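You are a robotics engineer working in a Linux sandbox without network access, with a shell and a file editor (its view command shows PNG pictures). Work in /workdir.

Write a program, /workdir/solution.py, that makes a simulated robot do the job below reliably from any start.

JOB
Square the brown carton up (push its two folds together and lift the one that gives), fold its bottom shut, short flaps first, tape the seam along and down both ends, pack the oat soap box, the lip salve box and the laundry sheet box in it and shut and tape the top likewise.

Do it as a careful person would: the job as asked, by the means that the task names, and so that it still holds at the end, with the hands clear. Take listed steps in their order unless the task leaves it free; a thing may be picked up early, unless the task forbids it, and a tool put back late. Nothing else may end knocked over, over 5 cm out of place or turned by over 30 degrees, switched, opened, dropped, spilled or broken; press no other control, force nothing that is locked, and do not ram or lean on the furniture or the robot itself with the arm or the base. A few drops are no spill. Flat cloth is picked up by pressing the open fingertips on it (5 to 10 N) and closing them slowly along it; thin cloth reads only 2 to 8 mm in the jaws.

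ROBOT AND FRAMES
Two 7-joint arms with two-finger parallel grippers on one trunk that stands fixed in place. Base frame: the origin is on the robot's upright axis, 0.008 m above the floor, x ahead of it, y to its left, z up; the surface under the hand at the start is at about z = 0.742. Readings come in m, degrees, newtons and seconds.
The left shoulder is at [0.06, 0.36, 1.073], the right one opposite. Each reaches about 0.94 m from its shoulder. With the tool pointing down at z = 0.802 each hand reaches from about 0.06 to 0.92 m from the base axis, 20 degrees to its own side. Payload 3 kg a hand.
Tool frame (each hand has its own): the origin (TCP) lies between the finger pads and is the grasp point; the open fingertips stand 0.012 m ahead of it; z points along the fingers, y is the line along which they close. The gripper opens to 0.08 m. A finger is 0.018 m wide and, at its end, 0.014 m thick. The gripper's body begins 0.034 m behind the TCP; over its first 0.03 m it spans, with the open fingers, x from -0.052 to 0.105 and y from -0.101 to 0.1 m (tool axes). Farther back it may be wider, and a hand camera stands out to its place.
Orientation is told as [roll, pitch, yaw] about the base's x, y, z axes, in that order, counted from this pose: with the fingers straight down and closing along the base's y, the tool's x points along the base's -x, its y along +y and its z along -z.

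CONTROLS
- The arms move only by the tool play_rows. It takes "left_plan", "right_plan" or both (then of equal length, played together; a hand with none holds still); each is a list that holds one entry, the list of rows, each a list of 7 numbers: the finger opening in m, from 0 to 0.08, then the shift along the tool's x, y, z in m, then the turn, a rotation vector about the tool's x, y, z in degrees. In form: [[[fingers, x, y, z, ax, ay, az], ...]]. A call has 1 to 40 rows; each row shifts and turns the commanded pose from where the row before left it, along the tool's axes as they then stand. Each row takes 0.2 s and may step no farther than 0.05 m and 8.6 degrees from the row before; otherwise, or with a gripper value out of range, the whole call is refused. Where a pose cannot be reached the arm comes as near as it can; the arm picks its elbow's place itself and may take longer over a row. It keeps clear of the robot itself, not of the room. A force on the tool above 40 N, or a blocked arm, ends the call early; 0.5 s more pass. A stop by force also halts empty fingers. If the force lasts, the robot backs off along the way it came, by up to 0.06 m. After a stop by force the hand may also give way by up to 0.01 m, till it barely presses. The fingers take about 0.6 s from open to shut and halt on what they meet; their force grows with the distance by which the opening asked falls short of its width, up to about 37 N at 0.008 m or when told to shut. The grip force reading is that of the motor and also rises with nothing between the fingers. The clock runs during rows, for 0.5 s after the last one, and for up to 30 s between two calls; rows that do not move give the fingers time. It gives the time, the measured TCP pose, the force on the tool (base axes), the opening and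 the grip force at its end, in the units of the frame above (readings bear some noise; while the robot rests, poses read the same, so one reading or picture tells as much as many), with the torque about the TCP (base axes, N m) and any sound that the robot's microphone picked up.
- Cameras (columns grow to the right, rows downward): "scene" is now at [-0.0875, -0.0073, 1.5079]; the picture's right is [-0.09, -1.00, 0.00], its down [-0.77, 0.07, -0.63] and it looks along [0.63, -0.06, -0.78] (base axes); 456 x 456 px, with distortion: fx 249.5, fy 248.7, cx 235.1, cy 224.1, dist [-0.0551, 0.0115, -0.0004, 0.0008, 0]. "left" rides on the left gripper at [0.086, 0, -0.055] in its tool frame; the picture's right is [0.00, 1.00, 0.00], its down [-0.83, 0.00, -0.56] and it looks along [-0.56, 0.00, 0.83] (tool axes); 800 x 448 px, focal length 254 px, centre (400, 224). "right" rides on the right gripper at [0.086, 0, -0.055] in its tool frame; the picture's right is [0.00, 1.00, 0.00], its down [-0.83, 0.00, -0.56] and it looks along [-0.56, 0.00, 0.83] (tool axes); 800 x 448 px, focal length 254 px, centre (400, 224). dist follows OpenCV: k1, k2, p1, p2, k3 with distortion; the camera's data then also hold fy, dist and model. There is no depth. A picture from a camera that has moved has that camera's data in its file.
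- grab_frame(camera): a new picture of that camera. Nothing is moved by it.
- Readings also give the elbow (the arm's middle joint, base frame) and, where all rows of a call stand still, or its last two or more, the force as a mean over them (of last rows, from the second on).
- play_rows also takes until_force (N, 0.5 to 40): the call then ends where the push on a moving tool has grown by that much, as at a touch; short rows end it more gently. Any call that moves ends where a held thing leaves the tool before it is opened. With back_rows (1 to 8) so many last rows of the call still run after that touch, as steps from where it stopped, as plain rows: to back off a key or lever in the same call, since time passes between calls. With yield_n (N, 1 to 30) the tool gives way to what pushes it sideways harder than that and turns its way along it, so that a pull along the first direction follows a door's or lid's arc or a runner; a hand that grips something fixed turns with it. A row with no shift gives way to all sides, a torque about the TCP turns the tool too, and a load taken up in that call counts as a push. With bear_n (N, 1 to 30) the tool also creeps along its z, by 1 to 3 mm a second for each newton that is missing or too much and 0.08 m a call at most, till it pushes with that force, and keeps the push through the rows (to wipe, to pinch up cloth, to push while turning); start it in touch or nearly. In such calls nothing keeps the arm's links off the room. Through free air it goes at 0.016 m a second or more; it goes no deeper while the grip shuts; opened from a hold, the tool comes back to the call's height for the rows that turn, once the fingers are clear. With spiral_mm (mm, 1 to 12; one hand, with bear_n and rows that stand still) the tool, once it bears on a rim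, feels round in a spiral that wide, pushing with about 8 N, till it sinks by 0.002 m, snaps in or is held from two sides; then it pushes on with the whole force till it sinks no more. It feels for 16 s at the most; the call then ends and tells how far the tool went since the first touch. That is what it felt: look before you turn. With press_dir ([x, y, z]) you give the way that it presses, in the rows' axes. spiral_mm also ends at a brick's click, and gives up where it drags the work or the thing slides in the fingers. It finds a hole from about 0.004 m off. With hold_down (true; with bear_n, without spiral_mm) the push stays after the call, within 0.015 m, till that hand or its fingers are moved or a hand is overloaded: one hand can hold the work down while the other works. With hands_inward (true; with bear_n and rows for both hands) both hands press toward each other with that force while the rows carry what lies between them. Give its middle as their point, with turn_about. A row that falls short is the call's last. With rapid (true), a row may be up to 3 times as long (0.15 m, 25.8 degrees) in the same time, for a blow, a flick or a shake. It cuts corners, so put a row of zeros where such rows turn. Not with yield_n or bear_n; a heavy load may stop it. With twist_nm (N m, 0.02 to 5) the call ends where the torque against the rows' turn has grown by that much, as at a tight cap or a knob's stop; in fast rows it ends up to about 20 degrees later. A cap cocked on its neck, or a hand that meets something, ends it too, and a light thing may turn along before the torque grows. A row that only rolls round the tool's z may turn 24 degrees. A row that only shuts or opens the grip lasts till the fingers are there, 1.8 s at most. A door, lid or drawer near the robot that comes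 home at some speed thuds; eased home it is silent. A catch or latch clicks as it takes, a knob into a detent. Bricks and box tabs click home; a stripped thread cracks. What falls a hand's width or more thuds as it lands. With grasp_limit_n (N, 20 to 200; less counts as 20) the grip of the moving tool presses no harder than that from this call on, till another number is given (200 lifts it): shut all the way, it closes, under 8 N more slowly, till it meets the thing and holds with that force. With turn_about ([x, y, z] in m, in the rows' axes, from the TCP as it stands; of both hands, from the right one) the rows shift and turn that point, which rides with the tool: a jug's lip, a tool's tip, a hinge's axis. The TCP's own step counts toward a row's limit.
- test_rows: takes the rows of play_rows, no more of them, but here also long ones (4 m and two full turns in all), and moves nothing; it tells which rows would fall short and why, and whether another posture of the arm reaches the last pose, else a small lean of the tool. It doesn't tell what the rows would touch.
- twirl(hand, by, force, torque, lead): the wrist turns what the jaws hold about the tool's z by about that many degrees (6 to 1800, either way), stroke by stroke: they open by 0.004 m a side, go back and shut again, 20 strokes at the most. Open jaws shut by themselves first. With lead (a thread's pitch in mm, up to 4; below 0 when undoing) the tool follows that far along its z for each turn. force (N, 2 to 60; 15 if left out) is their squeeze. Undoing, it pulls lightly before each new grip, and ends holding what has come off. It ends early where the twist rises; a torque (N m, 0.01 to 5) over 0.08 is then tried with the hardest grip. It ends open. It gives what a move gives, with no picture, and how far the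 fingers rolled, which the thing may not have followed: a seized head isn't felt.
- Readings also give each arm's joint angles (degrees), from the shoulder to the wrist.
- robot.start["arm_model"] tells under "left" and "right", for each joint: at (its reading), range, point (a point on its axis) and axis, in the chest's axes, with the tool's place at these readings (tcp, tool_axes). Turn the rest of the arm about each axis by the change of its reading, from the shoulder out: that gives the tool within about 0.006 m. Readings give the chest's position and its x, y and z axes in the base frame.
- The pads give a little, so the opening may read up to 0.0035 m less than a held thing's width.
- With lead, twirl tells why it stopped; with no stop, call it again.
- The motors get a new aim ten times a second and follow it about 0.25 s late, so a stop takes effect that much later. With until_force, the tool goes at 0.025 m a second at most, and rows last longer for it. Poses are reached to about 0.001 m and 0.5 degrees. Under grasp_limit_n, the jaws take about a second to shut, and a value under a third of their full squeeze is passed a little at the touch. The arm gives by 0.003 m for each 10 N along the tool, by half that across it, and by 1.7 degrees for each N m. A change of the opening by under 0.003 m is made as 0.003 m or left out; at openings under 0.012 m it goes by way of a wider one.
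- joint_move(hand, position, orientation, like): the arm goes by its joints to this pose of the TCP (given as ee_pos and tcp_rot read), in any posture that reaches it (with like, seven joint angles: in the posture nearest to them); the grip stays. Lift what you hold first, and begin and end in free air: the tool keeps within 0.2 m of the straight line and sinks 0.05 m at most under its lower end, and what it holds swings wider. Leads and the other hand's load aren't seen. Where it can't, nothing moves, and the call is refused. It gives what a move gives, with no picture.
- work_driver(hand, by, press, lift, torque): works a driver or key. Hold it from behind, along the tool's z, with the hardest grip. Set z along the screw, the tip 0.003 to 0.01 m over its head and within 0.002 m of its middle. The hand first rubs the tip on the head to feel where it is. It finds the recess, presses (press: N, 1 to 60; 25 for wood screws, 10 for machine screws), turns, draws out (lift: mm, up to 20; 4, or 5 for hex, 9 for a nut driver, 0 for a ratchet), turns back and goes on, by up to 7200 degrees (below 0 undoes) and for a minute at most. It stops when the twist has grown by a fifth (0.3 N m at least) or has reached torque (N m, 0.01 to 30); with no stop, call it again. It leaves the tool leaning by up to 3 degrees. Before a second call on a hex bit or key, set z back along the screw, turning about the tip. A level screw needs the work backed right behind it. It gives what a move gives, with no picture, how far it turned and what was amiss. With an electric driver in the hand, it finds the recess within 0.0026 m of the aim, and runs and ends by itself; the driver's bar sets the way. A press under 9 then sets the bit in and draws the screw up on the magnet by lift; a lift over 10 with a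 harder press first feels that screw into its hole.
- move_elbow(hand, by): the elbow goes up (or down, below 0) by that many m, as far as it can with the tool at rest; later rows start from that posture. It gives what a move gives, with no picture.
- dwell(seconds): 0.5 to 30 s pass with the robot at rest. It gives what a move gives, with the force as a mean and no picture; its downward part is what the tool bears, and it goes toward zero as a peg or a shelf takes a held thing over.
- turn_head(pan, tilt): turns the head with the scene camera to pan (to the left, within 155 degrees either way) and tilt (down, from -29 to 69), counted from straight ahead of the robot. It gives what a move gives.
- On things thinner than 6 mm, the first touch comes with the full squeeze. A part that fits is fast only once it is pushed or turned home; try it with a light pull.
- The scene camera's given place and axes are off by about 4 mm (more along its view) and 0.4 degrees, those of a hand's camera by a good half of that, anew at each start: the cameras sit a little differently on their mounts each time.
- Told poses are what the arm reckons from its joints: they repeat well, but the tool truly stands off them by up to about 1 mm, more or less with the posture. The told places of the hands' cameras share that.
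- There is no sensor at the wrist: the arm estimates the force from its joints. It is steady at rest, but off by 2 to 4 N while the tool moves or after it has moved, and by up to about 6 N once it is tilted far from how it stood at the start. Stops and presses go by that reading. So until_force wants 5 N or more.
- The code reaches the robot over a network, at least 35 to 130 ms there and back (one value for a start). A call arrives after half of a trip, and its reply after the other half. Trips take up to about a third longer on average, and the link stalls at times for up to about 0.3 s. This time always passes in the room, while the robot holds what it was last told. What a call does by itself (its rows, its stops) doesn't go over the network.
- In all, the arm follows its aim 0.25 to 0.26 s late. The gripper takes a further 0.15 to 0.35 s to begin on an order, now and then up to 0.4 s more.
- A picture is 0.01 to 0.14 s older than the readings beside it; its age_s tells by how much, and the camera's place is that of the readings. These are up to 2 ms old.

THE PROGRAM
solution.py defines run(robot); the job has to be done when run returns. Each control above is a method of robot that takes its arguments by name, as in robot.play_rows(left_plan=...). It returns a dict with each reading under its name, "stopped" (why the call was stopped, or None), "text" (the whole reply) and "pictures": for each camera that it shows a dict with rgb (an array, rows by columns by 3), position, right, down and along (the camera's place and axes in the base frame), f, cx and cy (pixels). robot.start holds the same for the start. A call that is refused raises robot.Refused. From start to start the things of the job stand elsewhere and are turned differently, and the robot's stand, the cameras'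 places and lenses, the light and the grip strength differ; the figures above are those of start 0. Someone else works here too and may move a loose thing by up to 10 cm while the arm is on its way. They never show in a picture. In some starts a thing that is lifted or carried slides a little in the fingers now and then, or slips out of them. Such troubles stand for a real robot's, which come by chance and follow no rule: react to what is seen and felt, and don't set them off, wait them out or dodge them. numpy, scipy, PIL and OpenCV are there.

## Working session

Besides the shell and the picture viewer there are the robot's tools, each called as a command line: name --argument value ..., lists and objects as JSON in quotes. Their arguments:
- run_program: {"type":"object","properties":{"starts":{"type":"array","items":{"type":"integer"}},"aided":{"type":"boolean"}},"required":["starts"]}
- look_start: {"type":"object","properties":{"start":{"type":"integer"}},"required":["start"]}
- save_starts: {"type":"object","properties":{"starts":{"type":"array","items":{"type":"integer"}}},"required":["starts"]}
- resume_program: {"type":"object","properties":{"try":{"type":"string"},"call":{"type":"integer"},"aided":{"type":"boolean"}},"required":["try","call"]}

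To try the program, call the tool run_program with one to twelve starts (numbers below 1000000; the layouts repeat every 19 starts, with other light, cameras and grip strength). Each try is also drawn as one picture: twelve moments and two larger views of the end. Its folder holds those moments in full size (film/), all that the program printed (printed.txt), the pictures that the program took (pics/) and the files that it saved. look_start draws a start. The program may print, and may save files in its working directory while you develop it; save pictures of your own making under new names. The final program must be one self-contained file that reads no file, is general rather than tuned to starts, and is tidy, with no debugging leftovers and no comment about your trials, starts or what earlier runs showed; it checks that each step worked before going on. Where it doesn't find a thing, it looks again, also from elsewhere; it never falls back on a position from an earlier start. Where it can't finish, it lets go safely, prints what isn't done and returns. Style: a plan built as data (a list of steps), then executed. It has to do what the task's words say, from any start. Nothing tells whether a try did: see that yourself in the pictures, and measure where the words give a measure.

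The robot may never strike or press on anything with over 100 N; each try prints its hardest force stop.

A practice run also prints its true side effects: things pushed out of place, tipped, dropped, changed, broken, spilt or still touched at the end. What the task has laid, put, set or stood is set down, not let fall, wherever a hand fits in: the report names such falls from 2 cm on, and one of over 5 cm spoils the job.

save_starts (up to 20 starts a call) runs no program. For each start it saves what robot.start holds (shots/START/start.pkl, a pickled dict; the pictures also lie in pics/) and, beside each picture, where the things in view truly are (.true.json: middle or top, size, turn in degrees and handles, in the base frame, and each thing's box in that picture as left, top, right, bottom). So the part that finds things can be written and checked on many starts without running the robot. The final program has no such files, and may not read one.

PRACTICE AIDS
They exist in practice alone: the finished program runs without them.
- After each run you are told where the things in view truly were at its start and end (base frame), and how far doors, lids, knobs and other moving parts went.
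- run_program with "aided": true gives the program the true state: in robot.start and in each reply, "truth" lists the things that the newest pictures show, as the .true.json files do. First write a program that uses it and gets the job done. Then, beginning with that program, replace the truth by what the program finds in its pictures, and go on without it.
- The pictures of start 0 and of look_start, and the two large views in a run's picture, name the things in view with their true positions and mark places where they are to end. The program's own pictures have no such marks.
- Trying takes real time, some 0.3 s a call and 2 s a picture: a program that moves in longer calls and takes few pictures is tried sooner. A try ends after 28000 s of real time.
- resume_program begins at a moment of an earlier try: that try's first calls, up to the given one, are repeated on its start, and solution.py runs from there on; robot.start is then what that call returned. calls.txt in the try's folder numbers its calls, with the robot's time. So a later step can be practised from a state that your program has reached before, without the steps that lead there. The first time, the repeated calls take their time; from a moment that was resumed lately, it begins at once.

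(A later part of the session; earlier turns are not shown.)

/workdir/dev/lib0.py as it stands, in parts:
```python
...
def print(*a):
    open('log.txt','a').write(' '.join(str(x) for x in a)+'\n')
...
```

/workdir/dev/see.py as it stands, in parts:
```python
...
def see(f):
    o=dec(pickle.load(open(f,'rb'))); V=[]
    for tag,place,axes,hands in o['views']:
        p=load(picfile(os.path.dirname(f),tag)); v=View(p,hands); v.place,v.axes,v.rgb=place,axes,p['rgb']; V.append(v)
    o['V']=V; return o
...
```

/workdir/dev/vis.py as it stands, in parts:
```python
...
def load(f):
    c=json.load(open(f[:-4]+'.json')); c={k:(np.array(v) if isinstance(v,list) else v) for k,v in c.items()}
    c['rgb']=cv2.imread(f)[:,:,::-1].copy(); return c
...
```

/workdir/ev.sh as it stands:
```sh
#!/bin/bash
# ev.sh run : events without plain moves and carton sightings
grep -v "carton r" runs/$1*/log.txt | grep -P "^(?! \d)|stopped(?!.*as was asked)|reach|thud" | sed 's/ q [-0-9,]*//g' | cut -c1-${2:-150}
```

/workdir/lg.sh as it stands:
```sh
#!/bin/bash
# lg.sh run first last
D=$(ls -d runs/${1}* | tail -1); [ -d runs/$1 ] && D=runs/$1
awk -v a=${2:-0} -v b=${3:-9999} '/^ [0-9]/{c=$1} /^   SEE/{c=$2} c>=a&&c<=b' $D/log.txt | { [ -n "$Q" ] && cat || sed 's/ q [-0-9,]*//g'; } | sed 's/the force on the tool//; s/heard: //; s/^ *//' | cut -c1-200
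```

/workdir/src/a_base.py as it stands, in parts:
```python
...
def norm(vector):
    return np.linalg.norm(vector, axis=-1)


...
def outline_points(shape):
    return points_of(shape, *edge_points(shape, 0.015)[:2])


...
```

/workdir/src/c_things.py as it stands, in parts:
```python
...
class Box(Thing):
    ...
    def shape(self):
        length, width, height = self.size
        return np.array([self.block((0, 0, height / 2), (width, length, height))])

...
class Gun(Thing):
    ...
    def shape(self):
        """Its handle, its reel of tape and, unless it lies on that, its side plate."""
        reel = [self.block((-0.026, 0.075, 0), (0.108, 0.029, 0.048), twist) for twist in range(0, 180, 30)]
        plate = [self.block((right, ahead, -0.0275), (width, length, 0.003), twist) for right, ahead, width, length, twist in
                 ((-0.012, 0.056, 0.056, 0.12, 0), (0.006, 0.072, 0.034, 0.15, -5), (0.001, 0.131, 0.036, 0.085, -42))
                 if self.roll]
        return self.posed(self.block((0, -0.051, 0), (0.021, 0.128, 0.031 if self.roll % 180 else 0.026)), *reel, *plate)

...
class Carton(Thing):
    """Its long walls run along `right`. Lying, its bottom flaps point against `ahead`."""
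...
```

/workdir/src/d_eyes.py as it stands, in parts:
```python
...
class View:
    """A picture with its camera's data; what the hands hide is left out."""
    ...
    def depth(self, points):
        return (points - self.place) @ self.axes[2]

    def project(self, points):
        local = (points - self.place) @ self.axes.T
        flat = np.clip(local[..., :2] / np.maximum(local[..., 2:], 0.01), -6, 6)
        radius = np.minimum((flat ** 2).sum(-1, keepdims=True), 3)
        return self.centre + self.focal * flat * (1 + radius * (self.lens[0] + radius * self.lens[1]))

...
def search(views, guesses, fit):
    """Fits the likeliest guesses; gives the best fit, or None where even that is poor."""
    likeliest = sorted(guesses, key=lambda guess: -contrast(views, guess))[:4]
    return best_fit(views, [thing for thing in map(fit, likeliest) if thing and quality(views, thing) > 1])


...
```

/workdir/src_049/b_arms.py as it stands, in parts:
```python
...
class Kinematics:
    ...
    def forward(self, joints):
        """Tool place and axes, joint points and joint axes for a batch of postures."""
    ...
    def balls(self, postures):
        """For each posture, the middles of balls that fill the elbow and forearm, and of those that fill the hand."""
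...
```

```bash
cd /workdir && ./lg.sh 057_start53 170 215 | grep -v "^[0-9]" ; cat dev/crop.py | head -30; grep -n grab runs/057_start53/calls.txt | sed -n '/^1[7-9][0-9]/p;/^2[01][0-9]/p' | tr '\n' ' '
```

```text
SEE 180 carton r0.25 true (672,-189,758) 101.5 inv c87.9 f90,90,90,90 err -2,0,0/-0.3 c0 f0,0,-0,-0 q0.69,0.81
SEE 180 carton r0.25 true (672,-189,758) 101.5 inv c87.9 f90,90,90,90 err -2,0,0/-0.0 c0 f-4,-2,-49,-44 q0.67,0.68
TROUBLE 8 #180 tape the tape does not hold all along
PRINT Could not tape the bottom's seam along and down both ends: the tape does not hold all along
SEE 191 carton r0.25 true (672,-189,758) 101.5 inv c87.9 f90,90,90,90 err -2,1,0/-0.3 c0 f0,0,-0,-0 q0.69,0.83
STEP 8 tape the bottom's seam along and down both ends call 193 t406
CHOSE [0.08, 100.0, -0.04] m14#6 16s
SEE 198 carton r0 true (672,-189,758) 101.5 inv c87.9 f90,90,90,90 err -2,1,0/-0.3 c0 f0,0,-0,-0 q0.70,0.77
SEE 205 carton r0.25 true (663,-149,758) 100.2 inv c87.9 f90,90,90,90 err -2,-0,0/-0.1 c0 f0,0,-0,-0 q0.67,0.80
SEE 210 carton r0 true (663,-149,758) 100.2 inv c87.9 f90,90,90,90 err -2,-0,0/-0.1 c0 f0,0,-0,-0 q0.74,0.88
SEE 213 carton r0.05 true (663,-150,758) 100.2 inv c87.9 f90,90,90,90 err 1,2,0/0.8 c-0 f0,0,-0,-0 q0.61,0.88
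# crop.py run:call:x,y,z:half ... -> m.png ; crop round a 3D point (mm), half size in mm
exec(open('dev/see.py').read())
ims=[]
for a in sys.argv[1:]:
    r,c,p,h=a.split(':'); d=glob.glob('runs/%s*'%r)[0]; P=load(picfile(d,int(c))); v=View(P,np.zeros((0,4,3))); p=np.array(eval(p))/1000
    u=v.project(p); s=v.focal[0]*float(h)/1000/v.depth(p)
    M=np.array([[200/s,0,200-u[0]*200/s],[0,200/s,200-u[1]*200/s]]); ims.append(cv2.warpAffine(P['rgb'][...,::-1],M,(400,400),flags=cv2.INTER_CUBIC))
n=min(4,len(ims)); ims+=[0*ims[0]]*(-len(ims)%n); cv2.imwrite('m.png',np.vstack([np.hstack(ims[i:i+n]) for i in range(0,len(ims),n)]))
179:179 385.8 s grab_frame 180:180 385.8 s grab_frame 181:181 387.4 s grab_frame 182:182 387.4 s grab_frame 183:183 387.5 s grab_frame 190:190 400.3 s grab_frame 191:191 400.4 s grab_frame 197:197 427.5 s grab_frame 198:198 427.6 s grab_frame 204:204 440.3 s grab_frame 205:205 440.4 s grab_frame 209:209 446.8 s grab_frame 210:210 446.9 s grab_frame 212:212 450.6 s grab_frame 213:213 450.6 s grab_frame 216:216 455.3 s grab_frame 
```

```bash
cd /workdir && python3 dev/crop.py 057_start53:181:560,-212,900:90 057_start53:179:560,-212,900:90 057_start53:180:560,-212,900:90 057_start53:209:551,-170,900:90
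```

```text
(no output)
```

View /workdir/m.png

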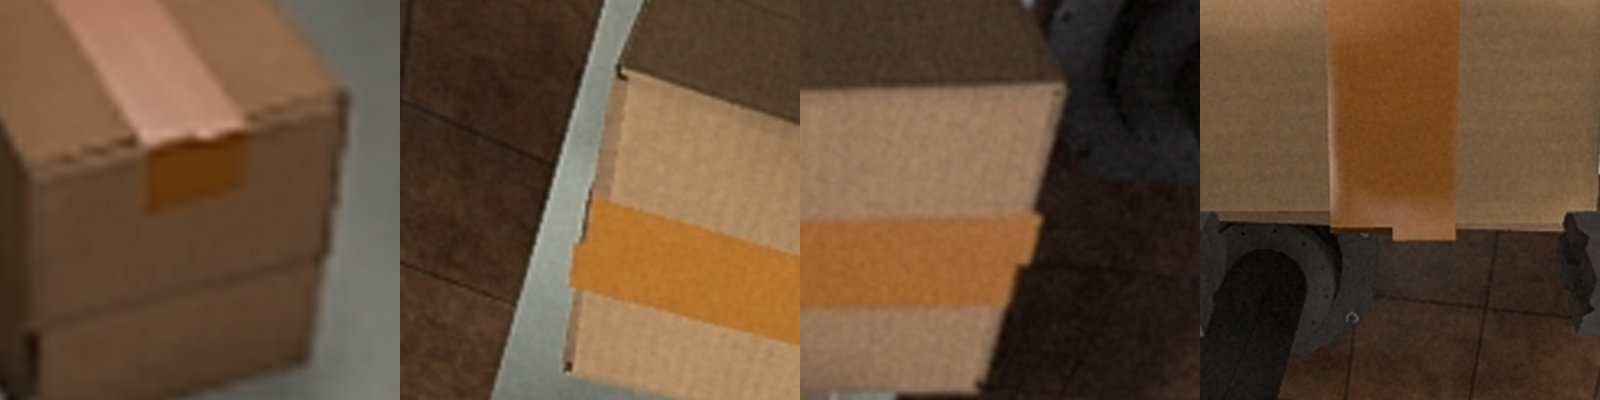

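resume_program --try "057_start53" --call 158 --aided true

```text
start 53: the program ran to its end; ended at 347 s after 3 calls; force stops 0; side effects: care carton back bottom is still touched; tape gun is still touched; picture: runs/061_start53/film.png
truly, at the start (base frame, m): brown carton middle [0.691, -0.191, 0.76], turned -99.0 degrees; oat soap box middle [0.608, 0.09, 0.778], turned -75.0 degrees; brown carton inside top [0.647, -0.184, 0.836], turned -99.0 degrees; lip salve box middle [0.69, 0.106, 0.773], turned -84.0 degrees; laundry sheet box middle [0.769, 0.12, 0.777], turned -77.0 degrees; toiletries tray middle [0.686, 0.105, 0.763], turned -79.0 degrees; brown carton back bottom flap middle [0.581, -0.325, 0.769], turned to 0.0 degrees (shut 90.0, open 0.0); brown carton back wall middle [0.669, -0.339, 0.769], turned to 178.0 degrees (shut 90.0, open 0.0); brown carton front bottom flap middle [0.604, -0.177, 0.76], turned to 0.0 degrees (shut 90.0, open 0.0); brown carton left bottom flap middle [0.613, -0.143, 0.766], turned to 0.0 degrees (shut 90.0, open 0.0); brown carton back top flap middle [0.756, -0.352, 0.769], turned to 0.0 degrees (shut 90.0, open 0.0); brown carton left wall middle [0.697, -0.156, 0.766], turned to 2.0 degrees (shut 90.0, open 0.0); brown carton front top flap middle [0.779, -0.204, 0.76], turned to 0.0 degrees (shut 90.0, open 0.0); brown carton left top flap middle [0.781, -0.169, 0.766], turned to 0.0 degrees (shut 90.0, open 0.0)
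truly, at the end (base frame, m): oat soap box middle [0.608, 0.09, 0.778], turned -75.0 degrees; brown carton inside top [0.669, -0.19, 0.929], turned 11.0 degrees; lip salve box middle [0.69, 0.106, 0.773], turned -84.0 degrees; laundry sheet box middle [0.769, 0.12, 0.777], turned -77.0 degrees; brown carton back bottom flap middle [0.667, -0.151, 0.935], turned to 90.3 degrees (shut 90.0, open 0.0); red tape gun middle [0.443, -0.23, 0.986], turned 10.0 degrees; brown carton back wall middle [0.66, -0.114, 0.884], turned to 92.1 degrees (shut 90.0, open 0.0); brown carton front bottom flap middle [0.677, -0.228, 0.935], turned to 90.3 degrees (shut 90.0, open 0.0); brown carton right wall middle [0.782, -0.168, 0.884], turned to 87.9 degrees (shut 90.0, open 0.0); brown carton left wall middle [0.562, -0.211, 0.884], turned to 87.9 degrees (shut 90.0, open 0.0); brown carton back top flap middle [0.66, -0.114, 0.796], turned to 1.2 degrees (shut 90.0, open 0.0); brown carton left top flap middle [0.562, -0.211, 0.8], turned to 0.1 degrees (shut 90.0, open 0.0); toiletries tray middle [0.686, 0.105, 0.763], turned -79.0 degrees; carton leaflet middle [1.068, -0.219, 0.891], turned -76.0 degrees
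truly, parts that move: brown carton back bottom flap turns from 90 (shut) to 0 (open) degrees: 0 at the start, -1.5 to 90.3 on the way, 90.3 at the end; brown carton back wall turns from 90 (shut) to 0 (open) degrees: 178 at the start, 46.4 to 178 on the way, 92.1 at the end; brown carton front bottom flap turns from 90 (shut) to 0 (open) degrees: 0 at the start, -1.5 to 90.3 on the way, 90.3 at the end; brown carton left bottom flap turns from 90 (shut) to 0 (open) degrees: 0 at the start, 0 to 143.5 on the way, 90 at the end; brown carton back top flap turns from 90 (shut) to 0 (open) degrees: 0 at the start, 0 to 1.2 on the way, 1.2 at the end; brown carton left wall turns from 90 (shut) to 0 (open) degrees: 2 at the start, 2 to 133.6 on the way, 87.9 at the end; brown carton front top flap turns from 90 (shut) to 0 (open) degrees: 0 at the start, 0 to 0.6 on the way, 0.5 at the end; brown carton left top flap turns from 90 (shut) to 0 (open) degrees: 0 at the start, 0 to 0.1 on the way, 0.1 at the end
right {'name': 'red tape gun', 'centre': [0.443, -0.23, 0.986], 'size': [0.307, 0.125, 0.058], 'yaw': 10.0, 'tilt': 90, 'foot_top_z': [0.864, 1.107], 'handles': [[0.352, -0.247, 1.01]]}
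in tool [-0.0387  0.017   0.0016] [0.0556 0.001  0.0012]
left {'name': 'red tape gun', 'centre': [0.443, -0.23, 0.986], 'size': [0.307, 0.125, 0.058], 'yaw': 10.0, 'tilt': 90, 'foot_top_z': [0.864, 1.107], 'handles': [[0.353, -0.247, 1.01]]}
in tool [-0.0387  0.017   0.0016] [0.0547 0.0014 0.001 ]
scene {'name': 'red tape gun', 'centre': [0.443, -0.23, 0.986], 'size': [0.307, 0.125, 0.058], 'yaw': 10.0, 'tilt': 90, 'foot_top_z': [0.864, 1.107], 'handles': [[0.353, -0.247, 1.01]]}
in tool [-0.0387  0.017   0.0016] [0.0547 0.0014 0.001 ]
[-0.82, 0.58, 0.14] [-7.2, 1.1, 0.7] 31.3
```

```bash
cd /workdir && ls runs/061_start53/pics runs/061_start53/film; cat > dev/snapcrop.py <<'EOF'
exec(open('dev/see.py').read())
d=glob.glob('runs/%s*'%sys.argv[1])[0]; p=np.array(eval(sys.argv[2]))/1000; h=float(sys.argv[3]); ims=[]
for f in sorted(glob.glob(d+'/pics/*.png'))[-3:]:
    P=load(f); v=View(P,np.zeros((0,4,3))); u=v.project(p); s=v.focal[0]*h/1000/v.depth(p)
    M=np.array([[250/s,0,250-u[0]*250/s],[0,250/s,250-u[1]*250/s]]); ims.append(cv2.warpAffine(P['rgb'][...,::-1],M,(500,500),flags=cv2.INTER_CUBIC))
cv2.imwrite('m.png',np.hstack(ims))
EOF
python3 dev/snapcrop.py 061 520,-220,920 130 2>&1 | tail -3
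```

```text
runs/061_start53/film:
00_0s.png
01_17s.png
02_38s.png
03_65s.png
04_86s.png
05_109s.png
06_133s.png
07_164s.png
08_211s.png
09_272s.png
10_326s.png
11_347s.png

runs/061_start53/pics:
193_right.json
193_right.png
194_left.json
194_left.png
195_scene.json
195_scene.png
```

View /workdir/m.png

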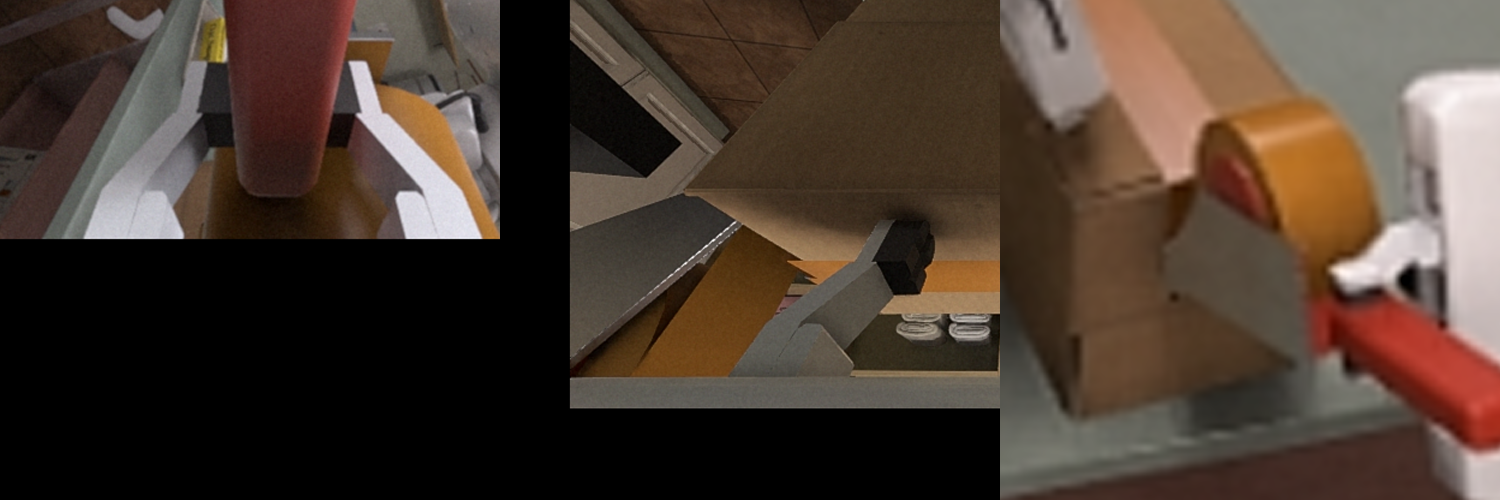

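```bash
cd /workdir && grep -h "SEE \(328\|341\) " runs/057_start53/log.txt | cut -c1-150; grep -h "SEE \(250\|292\) " runs/057_start51/log.txt | cut -c1-150;  grep -h "SEE \(230\|247\|255\|280\) " runs/057_start54/log.txt | cut -c1-150; python3 dev/see.py 057_start53:328:box 057_start51:250:box 057_start54:247:box 057_start51:292 057_start54:230 057_start54:255 2>&1 | tail; cat dev/see.py
```

```text
   SEE 328 carton r0.25 true (681,-264,758) 99.9 upr c92.1 f0,0,-59,-59 err -2,1,0/-0.1 c-1 f0,-0,1,1 q0.50,0.84
   SEE 328 box r0.07 true (679,-261,762) -81.0 err NONE 
   SEE 328 box r0.07 true (679,-261,762) -81.0 err NONE 
   SEE 341 box r0.07 true (679,-261,762) -81.0 err NONE 
   SEE 341 box r0.07 true (679,-261,762) -81.0 err NONE 
   SEE 250 carton r0.25 true (625,-262,751) 100.4 upr c92.4 f0,0,-59,-59 err 1,1,1/-0.2 c-0 f0,-0,0,1 q0.58,0.87
   SEE 250 box r0.07 true (626,-261,755) 102.0 err NONE 
   SEE 250 box r0.07 true (626,-261,755) 102.0 err NONE 
   SEE 292 carton r0 true (625,-262,751) 100.4 upr c92.4 f0,0,-59,-59 err NONE 
   SEE 292 carton r0.16 true (625,-262,751) 100.4 upr c92.4 f0,0,-59,-59 err NONE 
   SEE 230 carton r0 true (566,-362,754) 89.2 upr c92.0 f0,0,-59,-59 err NONE 
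   SEE 230 carton r0.16 true (566,-362,754) 89.2 upr c92.0 f0,0,-59,-59 err NONE 
   SEE 247 box r0.07 true (649,-81,758) 14.0 err NONE 
   SEE 247 box r0.07 true (649,-81,758) 14.0 err NONE 
   SEE 255 carton r0 true (566,-362,754) 89.2 upr c92.0 f0,0,-59,-59 err NONE 
   SEE 255 carton r0.16 true (566,-362,754) 89.2 upr c92.0 f0,0,-59,-59 err NONE 
   SEE 280 carton r0 true (566,-362,754) 89.2 upr c92.0 f0,0,-59,-59 err NONE 
   SEE 280 carton r0.16 true (566,-362,754) 89.2 upr c92.0 f0,0,-59,-59 err -1,0,1/0.2 c-1 f0,-0,-3,74 q0.47,0.69
for f in ('off2','tr','draw'): exec(open('/workdir/dev/%s.py'%f).read())
from vis import load
import os,re
def dec(v):
    if isinstance(v, tuple) and len(v) and isinstance(v[0], str):
        if v[0] == '@': return globals()[v[1]](**dec(v[2]))
        if v[0] == '%':
            return min([c for _,c in BOXES.values()],key=lambda c:abs(np.mean(c.hue)-np.mean(v[1][0])))
    if isinstance(v, dict): return {k: dec(x) for k, x in v.items()}
    return v
def picfile(d,tag):
    P=sorted(glob.glob(d+'/pics/*.png'),key=lambda p:int(os.path.basename(p).split('_')[0])); C=[int(l.split()[0]) for l in open(d+'/calls.txt') if 'grab_frame' in l]
    if os.path.basename(d)<'046':
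        L={int(l.split()[0]) for l in open(d+'/log.txt') if re.match(r' \d+ t',l)}; k=min(L)-1
        for n in range(min(L),tag+1): k+=n in L or k+1 in C
        tag=k if tag>min(L) else tag
    return dict(zip(C[::-1],P[::-1]))[tag]
def see(f):
    o=dec(pickle.load(open(f,'rb'))); V=[]
    for tag,place,axes,hands in o['views']:
        p=load(picfile(os.path.dirname(f),tag)); v=View(p,hands); v.place,v.axes,v.rgb=place,axes,p['rgb']; V.append(v)
    o['V']=V; return o
def sees(run,call='*',name='*'): return sorted(glob.glob('/workdir/runs/%s*/see%s_%s*.pkl'%(run,call if call=='*' else '%03d'%int(call),name)))
def refind(o): return globals()['find_'+o['name']](o['V'],o['guess'],*o['args'])
if __name__=='__main__' and os.path.basename(sys.argv[0])=='see.py':
    ims=[]; crop=os.environ.get('FULL') is None
    for a in sys.argv[1:]:
        o=see(sees(*a.split(':'))[0]); ims+=[draw(v,[t for t in (o['true'] or o['guess'],o['found']) if t],400 if crop else 330,crop) for v in o['V']]
    sheet(ims,min(len(ims),4 if crop else 2))
```

View /workdir/m.png

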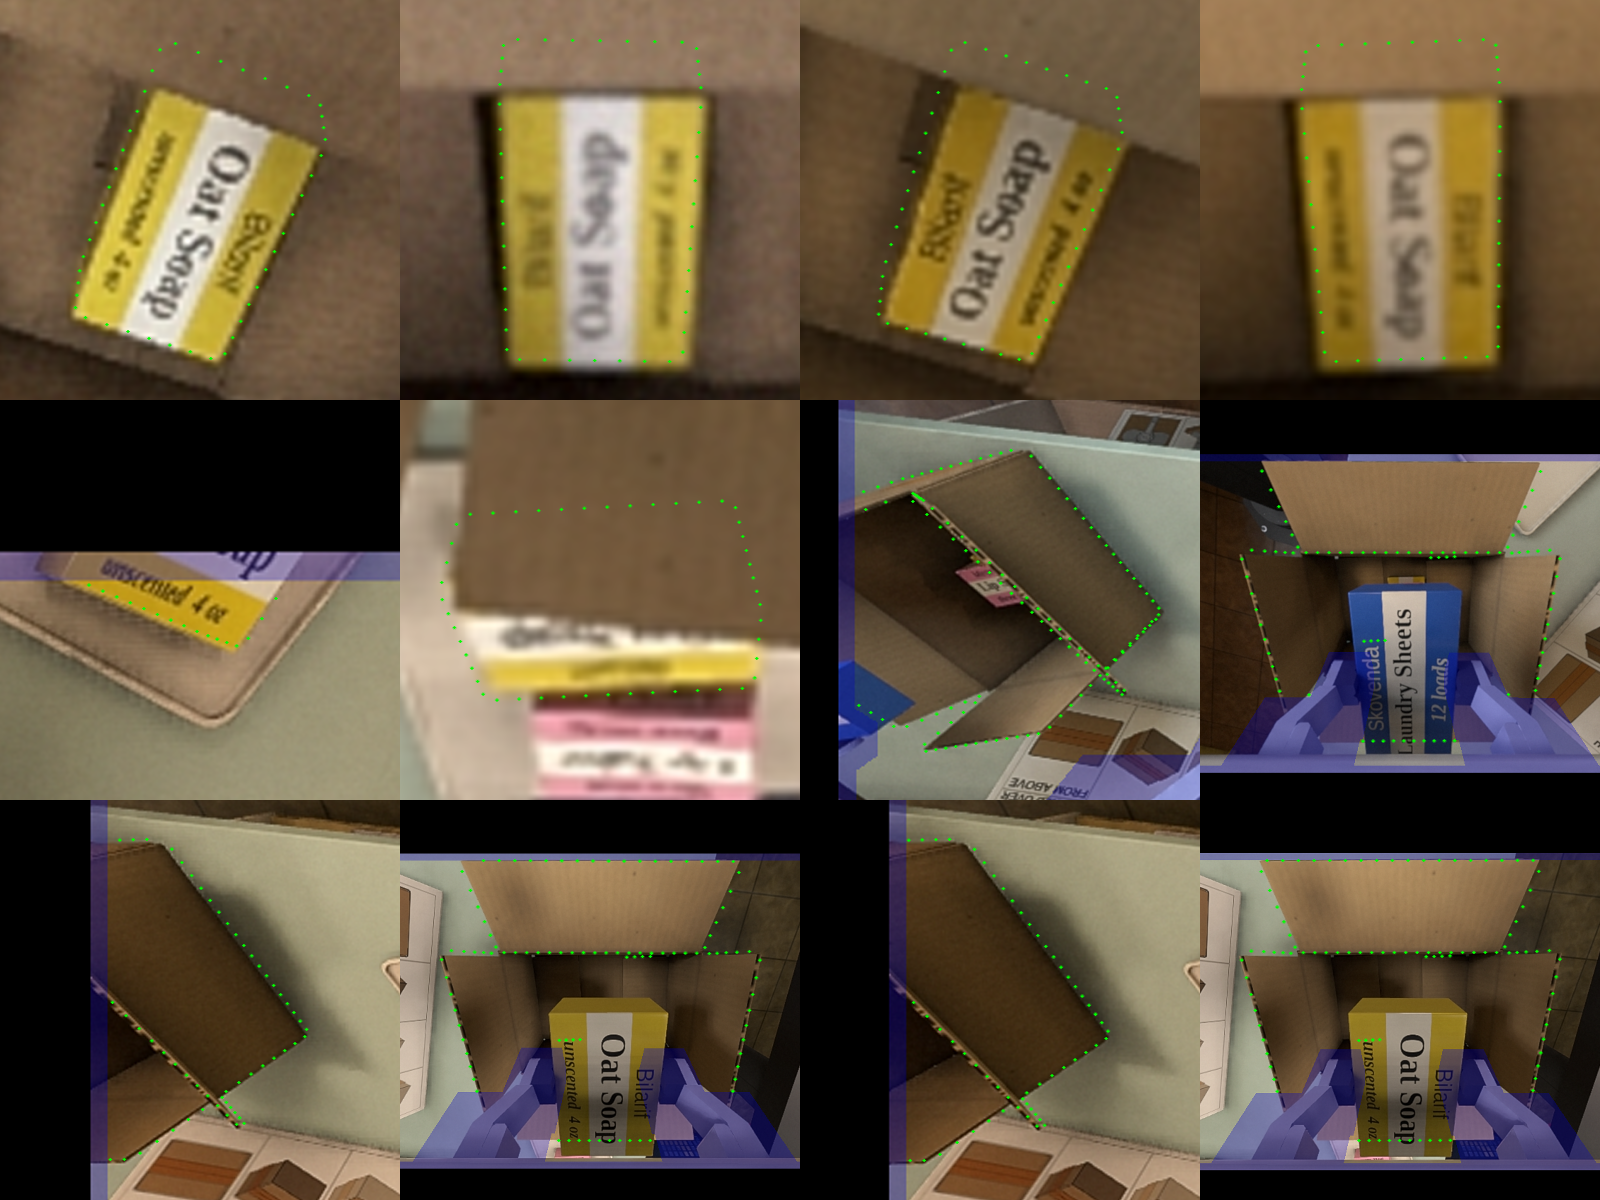

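```bash
cd /workdir && ./lg.sh 057_start52 405 432 | cut -c1-170 | head -40; ./ev.sh 057_start56 170 | sed -n '/STEP 2/,/STEP 3/p;/STEP 9/,$p' | head -30; ./lg.sh 057_start56 240 248 | cut -c1-150; grep -h -B3 "held thing left" runs/046_start45/log.txt runs/0[45]*_start51/log.txt | sed 's/ q [-0-9,]*//g; s/| l [^|]*|/|/' | cut -c1-110
```

```text
SEE 405 carton r0 true (611,-84,741) 109.9 upr c91.6 f88,88,47,47 err -0,0,0/0.1 c-0 f-3,0,2,1 q0.77,0.83
406 t790 | l 541,-110,860 F -0,1,18 w68.7
SEE 408 carton r0.05 true (611,-84,741) 109.9 upr c91.6 f90,90,90,90 err 0,1,0/0.3 c-1 f0,0,0,-0 q0.90,0.97
409 t792 | l 541,-110,860 F 2,0,17 w68.7 | r 587,-470,1012 F 2,-1,1 w79.9
410 t793 | l 541,-110,860 F 1,0,18 w68.7 | r 587,-470,886 F 2,-0,1 w79.9
SEE 411 gun r0.16 true (586,-471,741) -12.0 roll 0 err 1,1,0/0.7 q0.80,0.97
412 t797 | l 541,-110,860 F 2,0,18 w68.7 | r 587,-469,770 F 2,-2,1 w59.8
413 t799 | l 541,-110,860 F 3,-0,17 w68.7 | r 586,-469,770 F 1,-2,1 w22.1
414 t801 | l 541,-110,860 F 2,0,18 w68.7 | r 587,-469,871 F 1,-2,-5 w22.1
415 t804 | r 660,-287,962 F 2,-1,-1 w0.0 stopped in row 10 (right hand): the held thing left the tool; the commanded pose is now the measured one
TROUBLE 15 #415 tape lay_tape carry stopped in row 10 (right hand): the held thing left the tool; the commanded pose is now the measured one
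PRINT Could not tape the top's seam along and down both ends: stopped in row 10 (right hand): the held thing left the tool; the commanded pose is now the measured one
419 t806 | l 542,-113,875 F -0,-3,3 w79.9 | r 660,-287,962 F 2,-1,-1 w15.0
420 t807 | l 530,-117,900 F 1,1,-0 w79.9 | r 667,-306,985 F 2,-0,1 w15.0
421 t807 | r 667,-306,1011 F 3,-0,-2 w15.0
422 t810 | r 440,-500,1101 F 1,-1,0 w15.0
423 t811 | r 441,-500,1101 F 2,-1,0 w79.9
424 t813 | l 530,-117,1020 F 1,-1,1 w79.9
425 t816 | l 440,270,1101 F 0,-3,1 w79.9
426 t818 | r 635,-215,1132 F 1,-1,-0 w79.9
427 t821 | l 544,35,1132 F -1,-2,-0 w79.9
SEE 429 carton r0.25 true (609,-84,741) 110.1 upr c91.6 f88,88,49,49 err -0,-0,0/0.4 c-0 f2,2,41,41 q0.79,0.91
SEE 429 carton r0.25 true (609,-84,741) 110.1 upr c91.6 f88,88,49,49 err -0,-0,0/0.4 c-0 f-3,0,2,1 q0.82,0.93
CHOSE [] m170#0 0s
430 t824 | l 440,272,1102 F 1,-1,2 w79.9
431 t827 | r 588,-470,1011 F 2,0,-0 w79.9
432 t828 | r 588,-470,886 F 3,-1,0 w79.9
STEP 2 find the table's edge, the tape gun and the boxes call 12 t15
   SEE 12 gun r0.5 true (641,-537,744) -3.0 roll 0 err -0,-1,1/-0.2 q0.66,0.98
   SEE 12 box r0.35 true (503,209,748) -131.0 err 1,0,1/0.4 q0.67,0.98
   SEE 12 box r0.35 true (562,149,748) -140.0 err 1,1,1/-0.1 q0.57,0.95
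   SEE 12 box r0.35 true (619,93,748) -133.0 err NONE 
   SEE 14 box r0.35 true (619,93,748) -133.0 err 0,0,1/0.3 q0.38,1.00
   table 0.7452 edge (386,-287,745) 4.0 true 0.7440
STEP 3 push the carton's folds together and lift one call 14 t19
STEP 9 turn the carton over call 203 t419
   CHOSE [-0.04, 70.0, -0.04] m22#4 1s
   taped 1.00
NOTE taped 0.00
STEP 10 pack the oat soap box call 231 t475
   CHOSE [] m13#10 0s
NOTE refused 246 joint_move right it found no way there; nothing moved
 247 t511 | r 530,159,1028 F 0,-2,-2 w80.0 right hand out of reach, approached as far as the arm can: row 18 (row 18: the arm would meet the other arm; short by 0.011 m a
TROUBLE 10 #247 pack take_box hover travel travel swing carry stopped in row 19 (right hand): the force on the tool passed its limit at 40 N (the readings are from after 
PRINT Could not pack the oat soap box: stopped in row 19 (right hand): the force on the tool passed its limit at 40 N (the readings are from after the stop) (hand on the 
STEP 10 pack the oat soap box call 260 t531
   CHOSE [] m13#10 0s
NOTE refused 260 joint_move right it found no way there; nothing moved
 261 t538 | r 516,147,1024 F -1,-2,-2 w80.0 right hand out of reach, approached as far as the arm can: row 29 (row 29: the arm would meet the other arm; short by 0.003 m 
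TROUBLE 10 #261 pack take_box hover travel travel swing carry stopped in row 30 (right hand): the force on the tool passed its limit at 47 N (the readings are from after 
PRINT Could not pack the oat soap box: stopped in row 30 (right hand): the force on the tool passed its limit at 47 N (the readings are from after the stop) (hand on the 
STEP 10 pack the oat soap box call 274 t558
   CHOSE [] m13#10 1s
NOTE refused 274 joint_move right it found no way there; nothing moved
 275 t565 | r 516,148,1024 F -1,-2,-1 w80.0 right hand out of reach, approached as far as the arm can: row 29 (row 29: the arm would meet the other arm; short by 0.003 m 
TROUBLE 10 #275 pack take_box hover travel travel swing carry stopped in row 30 (right hand): the force on the tool passed its limit at 43 N (the readings are from after 
PRINT Could not pack the oat soap box: stopped in row 30 (right hand): the force on the tool passed its limit at 43 N (the readings are from after the stop) (hand on the 
240 t497 | l 633,-96,1015 F -1,-1,2 w70.0 | r 557,-309,1015 F -1,-2,-3 w70.0
241 t499 | r 618,-335,1136 F -0,-1,-1 w70.0
242 t501 | l 527,-86,1136 F -1,-1,1 w70.0
243 t502 | l 527,-86,1136 F -1,-1,1 w80.0 | r 619,-335,1136 F -0,-1,-2 w80.0
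SEE 245 carton r0.25 true (594,-203,744) 70.3 upr c91.6 f-0,0,-59,-59 err -1,1,1/0.2 c1 f0,-0,-1,-3 q0.73,0.80
246 t506 | l 440,270,1106 F -1,0,2 w80.0
NOTE refused 246 joint_move right it found no way there; nothing moved
247 t511 | r 530,159,1028 F 0,-2,-2 w80.0 right hand out of reach, approached as far as the arm can: row 18 (row 18: the arm would meet the other arm;
TROUBLE 10 #247 pack take_box hover travel travel swing carry stopped in row 19 (right hand):  passed its limit at 40 N (the readings are from after t
PRINT Could not pack the oat soap box: stopped in row 19 (right hand):  passed its limit at 40 N (the readings are from after the stop) (hand on the o
 128 t289 | r 677,-610,780 F 0,3,1 w60.1
 129 t291 | r 677,-610,780 F 1,3,1 w22.0
 130 t293 | r 677,-610,880 F 1,2,-5 w22.0
 131 t296 | r 699,-494,1142 F 1,0,-0 w0.0 heard: thud stopped in row 12 (right hand): the held thing left the 
TROUBLE 8 #131 tape lay_tape carry stopped in row 12 (right hand): the held thing left the tool; the commanded
PRINT Could not tape the bottom's seam along and down both ends: stopped in row 12 (right hand): the held thin
--
   SEE 128 gun r0.16 true (598,-679,751) -14.0 err 2,1,1/0.4 q0.91,0.96
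 129 t264 | r 600,-678,780 F 1,1,0 w60.0
 130 t266 | r 599,-677,781 F 2,-0,0 w22.0
 131 t268 | r 600,-678,881 F -1,0,-0 w0.0 heard: thud stopped in row 5 (right hand): the held thing left the t
TROUBLE 8 #131 tape take_gun shift stopped in row 5 (right hand): the held thing left the tool; the commanded 
PRINT Could not tape the bottom's seam along and down both ends: stopped in row 5 (right hand): the held thing
```

```bash
cd /workdir && ./ev.sh 057_start52 170 | sed -n '/TROUBLE 15/,$p' | head -30; grep -l "held thing left" runs/*/log.txt; grep -h "held thing left" runs/*/log.txt | grep -v "^PRINT\|^ [0-9]" | cut -c1-110; ./lg.sh 057_start51 131 150 | grep -B4 "held thing" | cut -c1-140 | head; grep -c "STEP 16" runs/0*/log.txt | grep -c ":1"
```

```text
TROUBLE 15 #415 tape lay_tape carry stopped in row 10 (right hand): the held thing left the tool; the commanded pose is now the measured one
PRINT Could not tape the top's seam along and down both ends: stopped in row 10 (right hand): the held thing left the tool; the commanded pose is now the measured one
   CHOSE [] m170#0 0s
   SEE 433 gun r0.16 true (637,-286,741) -9.0 roll 0 err NONE 
   SEE 436 gun r0.6 true (637,-286,741) -9.0 roll 0 err 2,-2,0/0.4 q0.84,0.91
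PRINT Could not tape the top's seam along and down both ends: the tape gun lies too near the carton
   CHOSE [] m-31#1 3s
PRINT Could not tape the top's seam along and down both ends: the tape gun lies too near the carton
   CHOSE [] m-31#1 3s
PRINT Could not tape the top's seam along and down both ends: the tape gun lies too near the carton
PRINT Not done: tape the top's seam along and down both ends; take the hands away
END t876
runs/046_start45/log.txt
runs/049_start51/log.txt
runs/057_start50/log.txt
runs/057_start52/log.txt
TROUBLE 8 #131 tape lay_tape carry stopped in row 12 (right hand): the held thing left the tool; the commanded
TROUBLE 8 #131 tape take_gun shift stopped in row 5 (right hand): the held thing left the tool; the commanded 
TROUBLE 8 #316 tape put_gun_back lay_gun_down stopped in row 6 (right hand): the held thing left the tool; the
TROUBLE 15 #415 tape lay_tape carry stopped in row 10 (right hand): the held thing left the tool; the commande
8
```

```bash
cd /workdir && for f in runs/04[69]*/log.txt runs/057*/log.txt; do echo -n "$(dirname $f | cut -c6-) "; grep "carton r.*true.*upr" $f | sed 's/.*upr c[0-9.]* f[-0-9]*,[-0-9]*,\([-0-9]*,[-0-9]*\) .*/\1/' | uniq | tr '\n' ' ' | cut -c1-150; echo; done; ./ev.sh 057_start53 190 | sed -n '/SEE 341/,$p' | head -20
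```

```text
046_start44 1,0 -60,-59 47,45 90,90 

046_start45 1,1 -59,-60 -58,-59 

046_start46 -0,1 -59,-59 

046_start47 1,0 -59,-60 -58,-59 

046_start48 0,1 -59,-59 -59,-58 47,45 90,90 

046_start49 1,0 -59,-59 46,44 89,90 90,90 

049_start51 
049_start53 
049_start54 1,0 -60,-59 6,6 -59,-60 6,6 

049_start55 1,0 -60,-59 47,47 47,46 89,90 90,90 

049_start66 1,0 -60,-59 6,6 -60,-60 6,6 

057_start50 0,1 -59,-59 6,6 -60,-59 6,6 -6,-6 47,47 90,90 48,49 90,90 48,49 90,90 49,49 90,90 48,49 

057_start51 1,1 -59,-59 6,6 -6,-6 -3,-6 48,47 47,47 90,90 

057_start52 0,1 -59,-59 6,6 -6,-6 -2,-6 -2,-2 47,47 90,90 49,49 

057_start53 1,-0 -59,-59 6,6 -60,-60 6,6 

057_start54 1,0 -59,-59 6,6 -6,-6 -3,-6 48,48 47,47 90,90 

057_start56 1,1 -59,-59 

   SEE 341 box r0.07 true (679,-261,762) -81.0 err NONE 
   SEE 341 box r0.07 true (679,-261,762) -81.0 err NONE 
   SEE 344 box r0.16 true (679,-261,762) -81.0 err NONE 
   SEE 347 box r0.6 true (679,-261,762) -81.0 err NONE 
   SEE 349 box r0.6 true (679,-261,762) -81.0 err NONE 
   SEE 351 box r0.6 true (679,-261,762) -81.0 err NONE 
   SEE 353 box r0.6 true (679,-261,762) -81.0 err -1,2,0/2.2 q0.39,0.94
TROUBLE 10 #353 pack take_box hover the oat soap box lies too near the carton
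PRINT Could not pack the oat soap box: the oat soap box lies too near the carton
STEP 10 pack the oat soap box call 366 t738
   CHOSE [0.16, 100.0, 0.08] m-15#0 1s
   CHOSE [0.16, 100.0, 0.08] m-15#0 1s
   SEE 393 box r0.07 true (639,-26,762) -81.0 err NONE 
   SEE 393 box r0.07 true (639,-26,762) -81.0 err NONE 
   SEE 411 box r0.16 true (639,-26,762) -81.0 err NONE 
   SEE 414 box r0.6 true (639,-26,762) -81.0 err NONE 
   SEE 416 box r0.6 true (639,-26,762) -81.0 err -3,30,0/-2.9 q0.31,0.69
TROUBLE 10 #416 pack take_box hover the oat soap box lies too near the carton
PRINT Could not pack the oat soap box: the oat soap box lies too near the carton
STEP 10 pack the oat soap box call 429 t851
```

```bash
cd /workdir && Q=1 ./lg.sh 057_start54 270 290 | cut -c1-210; grep -h "arm on the\|forearm\|leant\|leans\|upper arm" runs/04[69]*/log.txt runs/057*/log.txt | sed 's/ q [-0-9,]*//g' | cut -c1-220 | head
```

```text
SEE 270 carton r0.25 true (566,-362,754) 89.2 upr c92.0 f0,0,-59,-59 err -1,-2,1/-0.0 c-0 f0,-0,1,-2 q0.73,0.86
271 t595 | l 440,270,1114 F -0,-2,0 w79.8 q -2,-30,13,141,7,68,7
272 t598 | r 441,-500,1114 F 0,0,-1 w80.1 q -29,-27,8,139,4,68,-23
STEP 10 pack the oat soap box call 272 t598
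CHOSE [] m14#4 0s
SEE 272 box r0.07 true (648,-82,758) 14.0 err NONE 
SEE 272 box r0.07 true (648,-82,758) 14.0 err NONE 
273 t602 | r 645,-84,1024 F -1,-0,0 w80.1 q 22,32,3,78,2,88,11
274 t604 | r 644,-82,905 F -0,0,-0 w80.1 q 22,38,3,86,1,74,10
SEE 275 box r0.16 true (648,-82,758) 14.0 err 0,-0,1/-0.2 q0.82,0.98
276 t608 | r 644,-84,789 F -1,0,-0 w71.1 q 22,49,3,85,1,64,10
277 t609 | r 644,-83,789 F -2,-0,1 w53.6 q 22,49,3,85,1,64,10
278 t614 | r 565,-370,985 F -0,0,-1 w53.2 q 5,0,-1,132,-23,52,-70
SEE 280 carton r0 true (566,-362,754) 89.2 upr c92.0 f0,0,-59,-59 err NONE 
SEE 280 carton r0.16 true (566,-362,754) 89.2 upr c92.0 f0,0,-59,-59 err -1,0,1/0.2 c-1 f0,-0,-3,74 q0.47,0.69
281 t619 | r 566,-369,808 F -1,1,-2 w53.2 q 5,22,-4,133,-35,30,-57
282 t622 | r 568,-370,790 F -0,-0,-2 w53.2 q 6,25,-5,132,-36,28,-55 the right forearm leant on something, up to 27 N
283 t623 | r 568,-370,790 F -0,0,-0 w71.1 q 6,25,-5,132,-36,28,-55 the right forearm leant on something, up to 33 N hardest press of base, trunk or arm so far: 33 N
284 t626 | r 565,-370,985 F -0,1,-1 w71.1 q 4,0,-0,132,-23,51,-70 the right forearm leant on something, up to 28 N hardest press of base, trunk or arm so far: 33 N
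285 t627 | l 440,270,1114 F -1,-0,1 w79.8 q -2,-30,13,141,7,69,7 | r 565,-370,1025 F 0,0,-1 w71.1 q 4,-3,-0,130,-22,57,-73 hardest press of base, trunk or arm so far: 33 N
286 t629 | r 589,-497,1145 F -0,1,-1 w71.1 q -6,1,-12,106,10,79,-121 hardest press of base, trunk or arm so far: 33 N
287 t632 | l 498,-248,1145 F -1,-0,-0 w79.8 q 53,30,2,68,-0,70,-6 hardest press of base, trunk or arm so far: 33 N
288 t634 | l 498,-248,1145 F -0,-1,-0 w79.8 q 53,30,2,68,0,70,-6 | r 589,-497,1145 F -2,1,0 w80.1 q -6,1,-12,106,10,79,-121 hardest press of base, trunk or arm so far: 33 N
SEE 290 carton r0.25 true (565,-362,754) 89.2 upr c92.0 f0,0,-59,-59 err -0,-3,1/-0.1 c-1 f-0,-0,1,-2 q0.70,0.84
SEE 290 box r0.07 true (568,-366,758) 89.0 err 2,-4,0/-0.0 q0.65,0.75
STEP 11 pack the lip salve box call 290 t634
CHOSE [] m14#4 0s
 176 t345 | l 670,67,995 F -1,2,-2 w80.1 the left forearm leant on something, up to 4 N
 282 t622 | r 568,-370,790 F -0,-0,-2 w53.2 the right forearm leant on something, up to 27 N
 283 t623 | r 568,-370,790 F -0,0,-0 w71.1 the right forearm leant on something, up to 33 N hardest press of base, trunk or arm so far: 33 N
 284 t626 | r 565,-370,985 F -0,1,-1 w71.1 the right forearm leant on something, up to 28 N hardest press of base, trunk or arm so far: 33 N
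```

```bash
cd /workdir && python3 - <<'EOF'
import glob,re,collections,pickle
D=collections.defaultdict(list)
for f in glob.glob('runs/04[269]*/log.txt')+glob.glob('runs/057*/log.txt'):
    s=None; m={}
    for l in open(f):
        if l.startswith('STEP'): s=' '.join(l.split()[2:5])
        for h,q in re.findall(r'\| (\w) [^|]*? q ([-0-9,]+)',l):
            q=list(map(int,q.split(','))); m[s,h]=min(m.get((s,h),999),q[5])
    for k,v in m.items(): D[k].append(v)
for k,v in D.items():
    if min(v)<45: print(k,sorted(v)[:8])
s=pickle.load(open('shots/0/start.pkl','rb')); print(s['arm_model']['right']['range'])
EOF
cat dev/e28.py | head -60
```

```text
('feel how high', 'r') [22, 22, 23, 24, 28, 29, 29, 29]
("push the carton's", 'r') [14, 16, 18, 18, 19, 20, 21, 21]
("push the carton's", 'l') [1, 12, 14, 22, 22, 23, 23, 23]
('square the carton', 'l') [-20, -6, -4, 6, 8, 10, 10, 10]
('square the carton', 'r') [12, 22, 26, 28, 28, 28, 32, 34]
('stand the carton', 'l') [-28, 33, 34, 36, 36, 42, 42, 43]
("fold the bottom's", 'l') [2, 4, 4, 8, 10, 12, 12, 15]
("fold the bottom's", 'r') [24, 24, 25, 27, 27, 28, 28, 29]
("tape the bottom's", 'l') [9, 9, 12, 13, 13, 15, 16, 16]
("tape the bottom's", 'r') [-33, 19, 19, 20, 21, 27, 27, 28]
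('turn the carton', 'l') [11, 16, 18, 20, 35, 36, 38, 42]
('turn the carton', 'r') [30, 31, 35, 36, 48, 48, 57, 59]
("spread the top's", 'l') [-4, 2, 4, 16, 27, 27]
("spread the top's", 'r') [8, 10, 34, 39, 42, 44]
('pack the oat', 'r') [23, 25, 26, 26, 28, 31, 31, 35]
('pack the oat', 'l') [11, 13, 14, 16, 16, 25, 30, 33]
('pack the lip', 'r') [24, 30, 37, 38, 66, 66, 66, 66]
('pack the lip', 'l') [7, 34, 35, 38, 39, 39, 39, 44]
('pack the laundry', 'r') [19, 28, 32, 38, 40, 42, 66, 66]
('pack the laundry', 'l') [-19, 24, 32, 32, 37, 38, 43, 45]
("fold the top's", 'r') [7, 12, 16, 25, 27, 29, 30, 30]
("fold the top's", 'l') [-11, -3, 3, 3, 6, 8, 18, 19]
("tape the top's", 'l') [-12, -3, 4, 6, 9, 13, 21, 21]
("tape the top's", 'r') [17, 17, 22, 30, 31, 32, 39, 40]
[[-164.0, 164.0], [-99.0, 99.0], [-164.0, 164.0], [6.0, 174.0], [-164.0, 164.0], [-33.0, 179.0], [-209.0, 119.0]]
for f in ('off2','tr','draw','top'): exec(open('dev/%s.py'%f).read())
def room_of(o,n=0): return Room(K,o['edge'],o['tray'],o['gun'],*[o[b] for b in BOXES][n:])
_choose=choose; INFO=['']
def choose(options,margins,favour=0):
    t0=time.time(); o=_choose(options,margins,favour); t=time.time()-t0; v=list(margins(o)); INFO[0]=('m%.0f#%d'%(min(v),np.argmin(v)) if min(v)<14 else '')+(' %.0fs'%t if t>3 else ''); return o
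D=lambda c:'%.0f,%.0f,%d'%(*c.foot[:2]*100,c.heading)
def gunway(o,c):
    g=o['gun']; grip=gun_grip_pose(g); A=Arms.__new__(Arms); A.model=K; A.aim={'right':grip.moved(0.1*UP)}; q=np.degrees(K['right'].follow([A.aim['right']])[0][0]); A.reading={'right_joint angles':q}
    before=roller_pose(c,END+0.03,-0.051,80); T=[A.aim['right']]
    for p in A.route('right',before.moved(0.02*UP-0.13*c.ahead),0)+[before]: T+=subdivide(T[-1],p,2)
    P=(outline_points(np.vstack([g.shape(),g.nose()]))-grip.place)@grip.axes
    W=[np.vstack([p.place+P@p.axes.T,outline_points(hand_shape(p))]) for p in T]
    return ' [z%d c%d m%d]'%(1000*(min(w[:,2].min() for w in W)-o['zt']),1000*min(outside(replace(c,flaps=SHUT).bulk(),w) for w in W),K['right'].margin(T,q))
if __name__=='__main__':
  for k in map(int,sys.argv[1:]):
    o=layout(k); R=room_of(o); s='%2d'%k; c=o['carton']
    g=plan_drag(R,c); g=g[-1] if g else c; s+=' drag %s %s'%('-' if g is c else '%s %d'%(((g.middle_point()-c.middle_point())[:2]*100).round(),g.heading-c.heading),INFO[0])
    c=plan_spot(R,replace(g,corner=90)); s+='|spot %s %s'%(D(c),INFO[0])
    for nm,ch,n in (('s',folding_short,0),('l',folding_long,0),('tape',taping,0),('roll',rolling,0),('p1',packing,0),('p2',packing,1),('p3',packing,2),('s',folding_short,3),('l',folding_long,3),('tape',taping,3)):
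        if nm=='p1': c=replace(c,stance='upright')
        R=room_of(o,n); sl=plan_slide(R,c,ch)
        if sl: c=replace(slide_way(c,*sl,25)[-1],flaps=UNFOLDED)
        if ch is packing: c=replace(c,flaps=SPREAD); nm+=packing_hand(R.boxes[0],c)[0][0].upper()
        if ch is taping: INFO[0]+=gunway(o,c)
        if sl or INFO[0] or 'R' in nm: s+='|%s %s %s'%(nm,D(c) if sl else '-',INFO[0])
    print(s,flush=True)
```

```bash
cd /workdir && cat > dev/e50.py <<'EOF'
for f in ('off2','tr','draw','top'): exec(open('dev/%s.py'%f).read())
import re
R=[]
for f in glob.glob('runs/04[269]*/log.txt')+glob.glob('runs/057*/log.txt'):
    s=None; c=None; best=(9,)
    for l in open(f):
        if l.startswith('STEP'): s=' '.join(l.split()[2:5])
        m=re.search(r'carton r\S* true \((\S+)\) (\S+) upr',l)
        if m: c=Carton(np.array(eval(m[1]))/1000,float(m[2]),'upright',90,SPREAD)
        if s=='pack the oat' and c:
          for h,p,w,q in re.findall(r'\| (\w) (\S+) F \S+ w(\S+) q ([-0-9,]+)',l):
            p=np.array(eval(p))/1000
            if norm((p-c.foot)[:2])>0.02 or p[2]-c.foot[2]>0.045: continue
            q=np.array(list(map(int,q.split(',')))); hand='left' if h=='l' else 'right'; b=K[hand].balls(np.radians([q]))[0][0]
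            d=norm(b[:,None]-outline_points(c.shape())).min(1); tool=K[hand].forward(np.radians([q]))[1][0]
            best=min(best,(round(d.min(),3),int(d.argmin()),h,q.tolist(),round(tool[:,0]@c.ahead),c.foot.tolist()[:2],c.heading))
    if len(best)>1: R.append((best,f[5:16]))
for r in sorted(R): print(*r)
EOF
OMP_NUM_THREADS=1 python3 dev/e50.py
```

```text
(np.float64(0.053), 2, 'l', [42, 70, -8, 51, 29, 54, 103], -1, [0.682, -0.164], 79.8) 046_start49
(np.float64(0.055), 2, 'l', [45, 56, 8, 79, 15, 38, 107], -1, [0.518, -0.239], 69.2) 049_start55
(np.float64(0.059), 3, 'r', [6, 25, -5, 132, -36, 28, -55], -1, [0.566, -0.362], 89.2) 057_start54
(np.float64(0.059), 3, 'r', [13, 31, 2, 122, -28, 39, -41], -1, [0.587, -0.241], 80.0) 049_start66
(np.float64(0.061), 3, 'r', [5, 25, -4, 132, -32, 31, -49], -1, [0.56, -0.366], 79.8) 049_start54
(np.float64(0.064), 2, 'l', [18, 45, 9, 99, 20, 33, 88], -1, [0.656, 0.041], 80.3) 057_start50
(np.float64(0.066), 2, 'l', [27, 49, 14, 92, 11, 42, 78], -1, [0.573, -0.096], 50.2) 046_start44
(np.float64(0.073), 2, 'l', [13, 68, 41, 73, -43, 38, -191], -1, [0.637, -0.167], 109.7) 046_start46
(np.float64(0.073), 2, 'l', [37, 53, -5, 79, 28, 53, 66], -1, [0.644, -0.066], 50.2) 046_start48
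(np.float64(0.073), 3, 'l', [30, 59, 18, 71, -31, 67, -33], 1, [0.609, -0.086], 90.3) 057_start52
(np.float64(0.081), 2, 'r', [13, 33, -5, 118, 37, 35, 57], 1, [0.625, -0.262], 100.4) 057_start51
(np.float64(0.081), 2, 'r', [20, 40, -15, 105, 41, 44, 56], 1, [0.681, -0.264], 99.9) 057_start53
```

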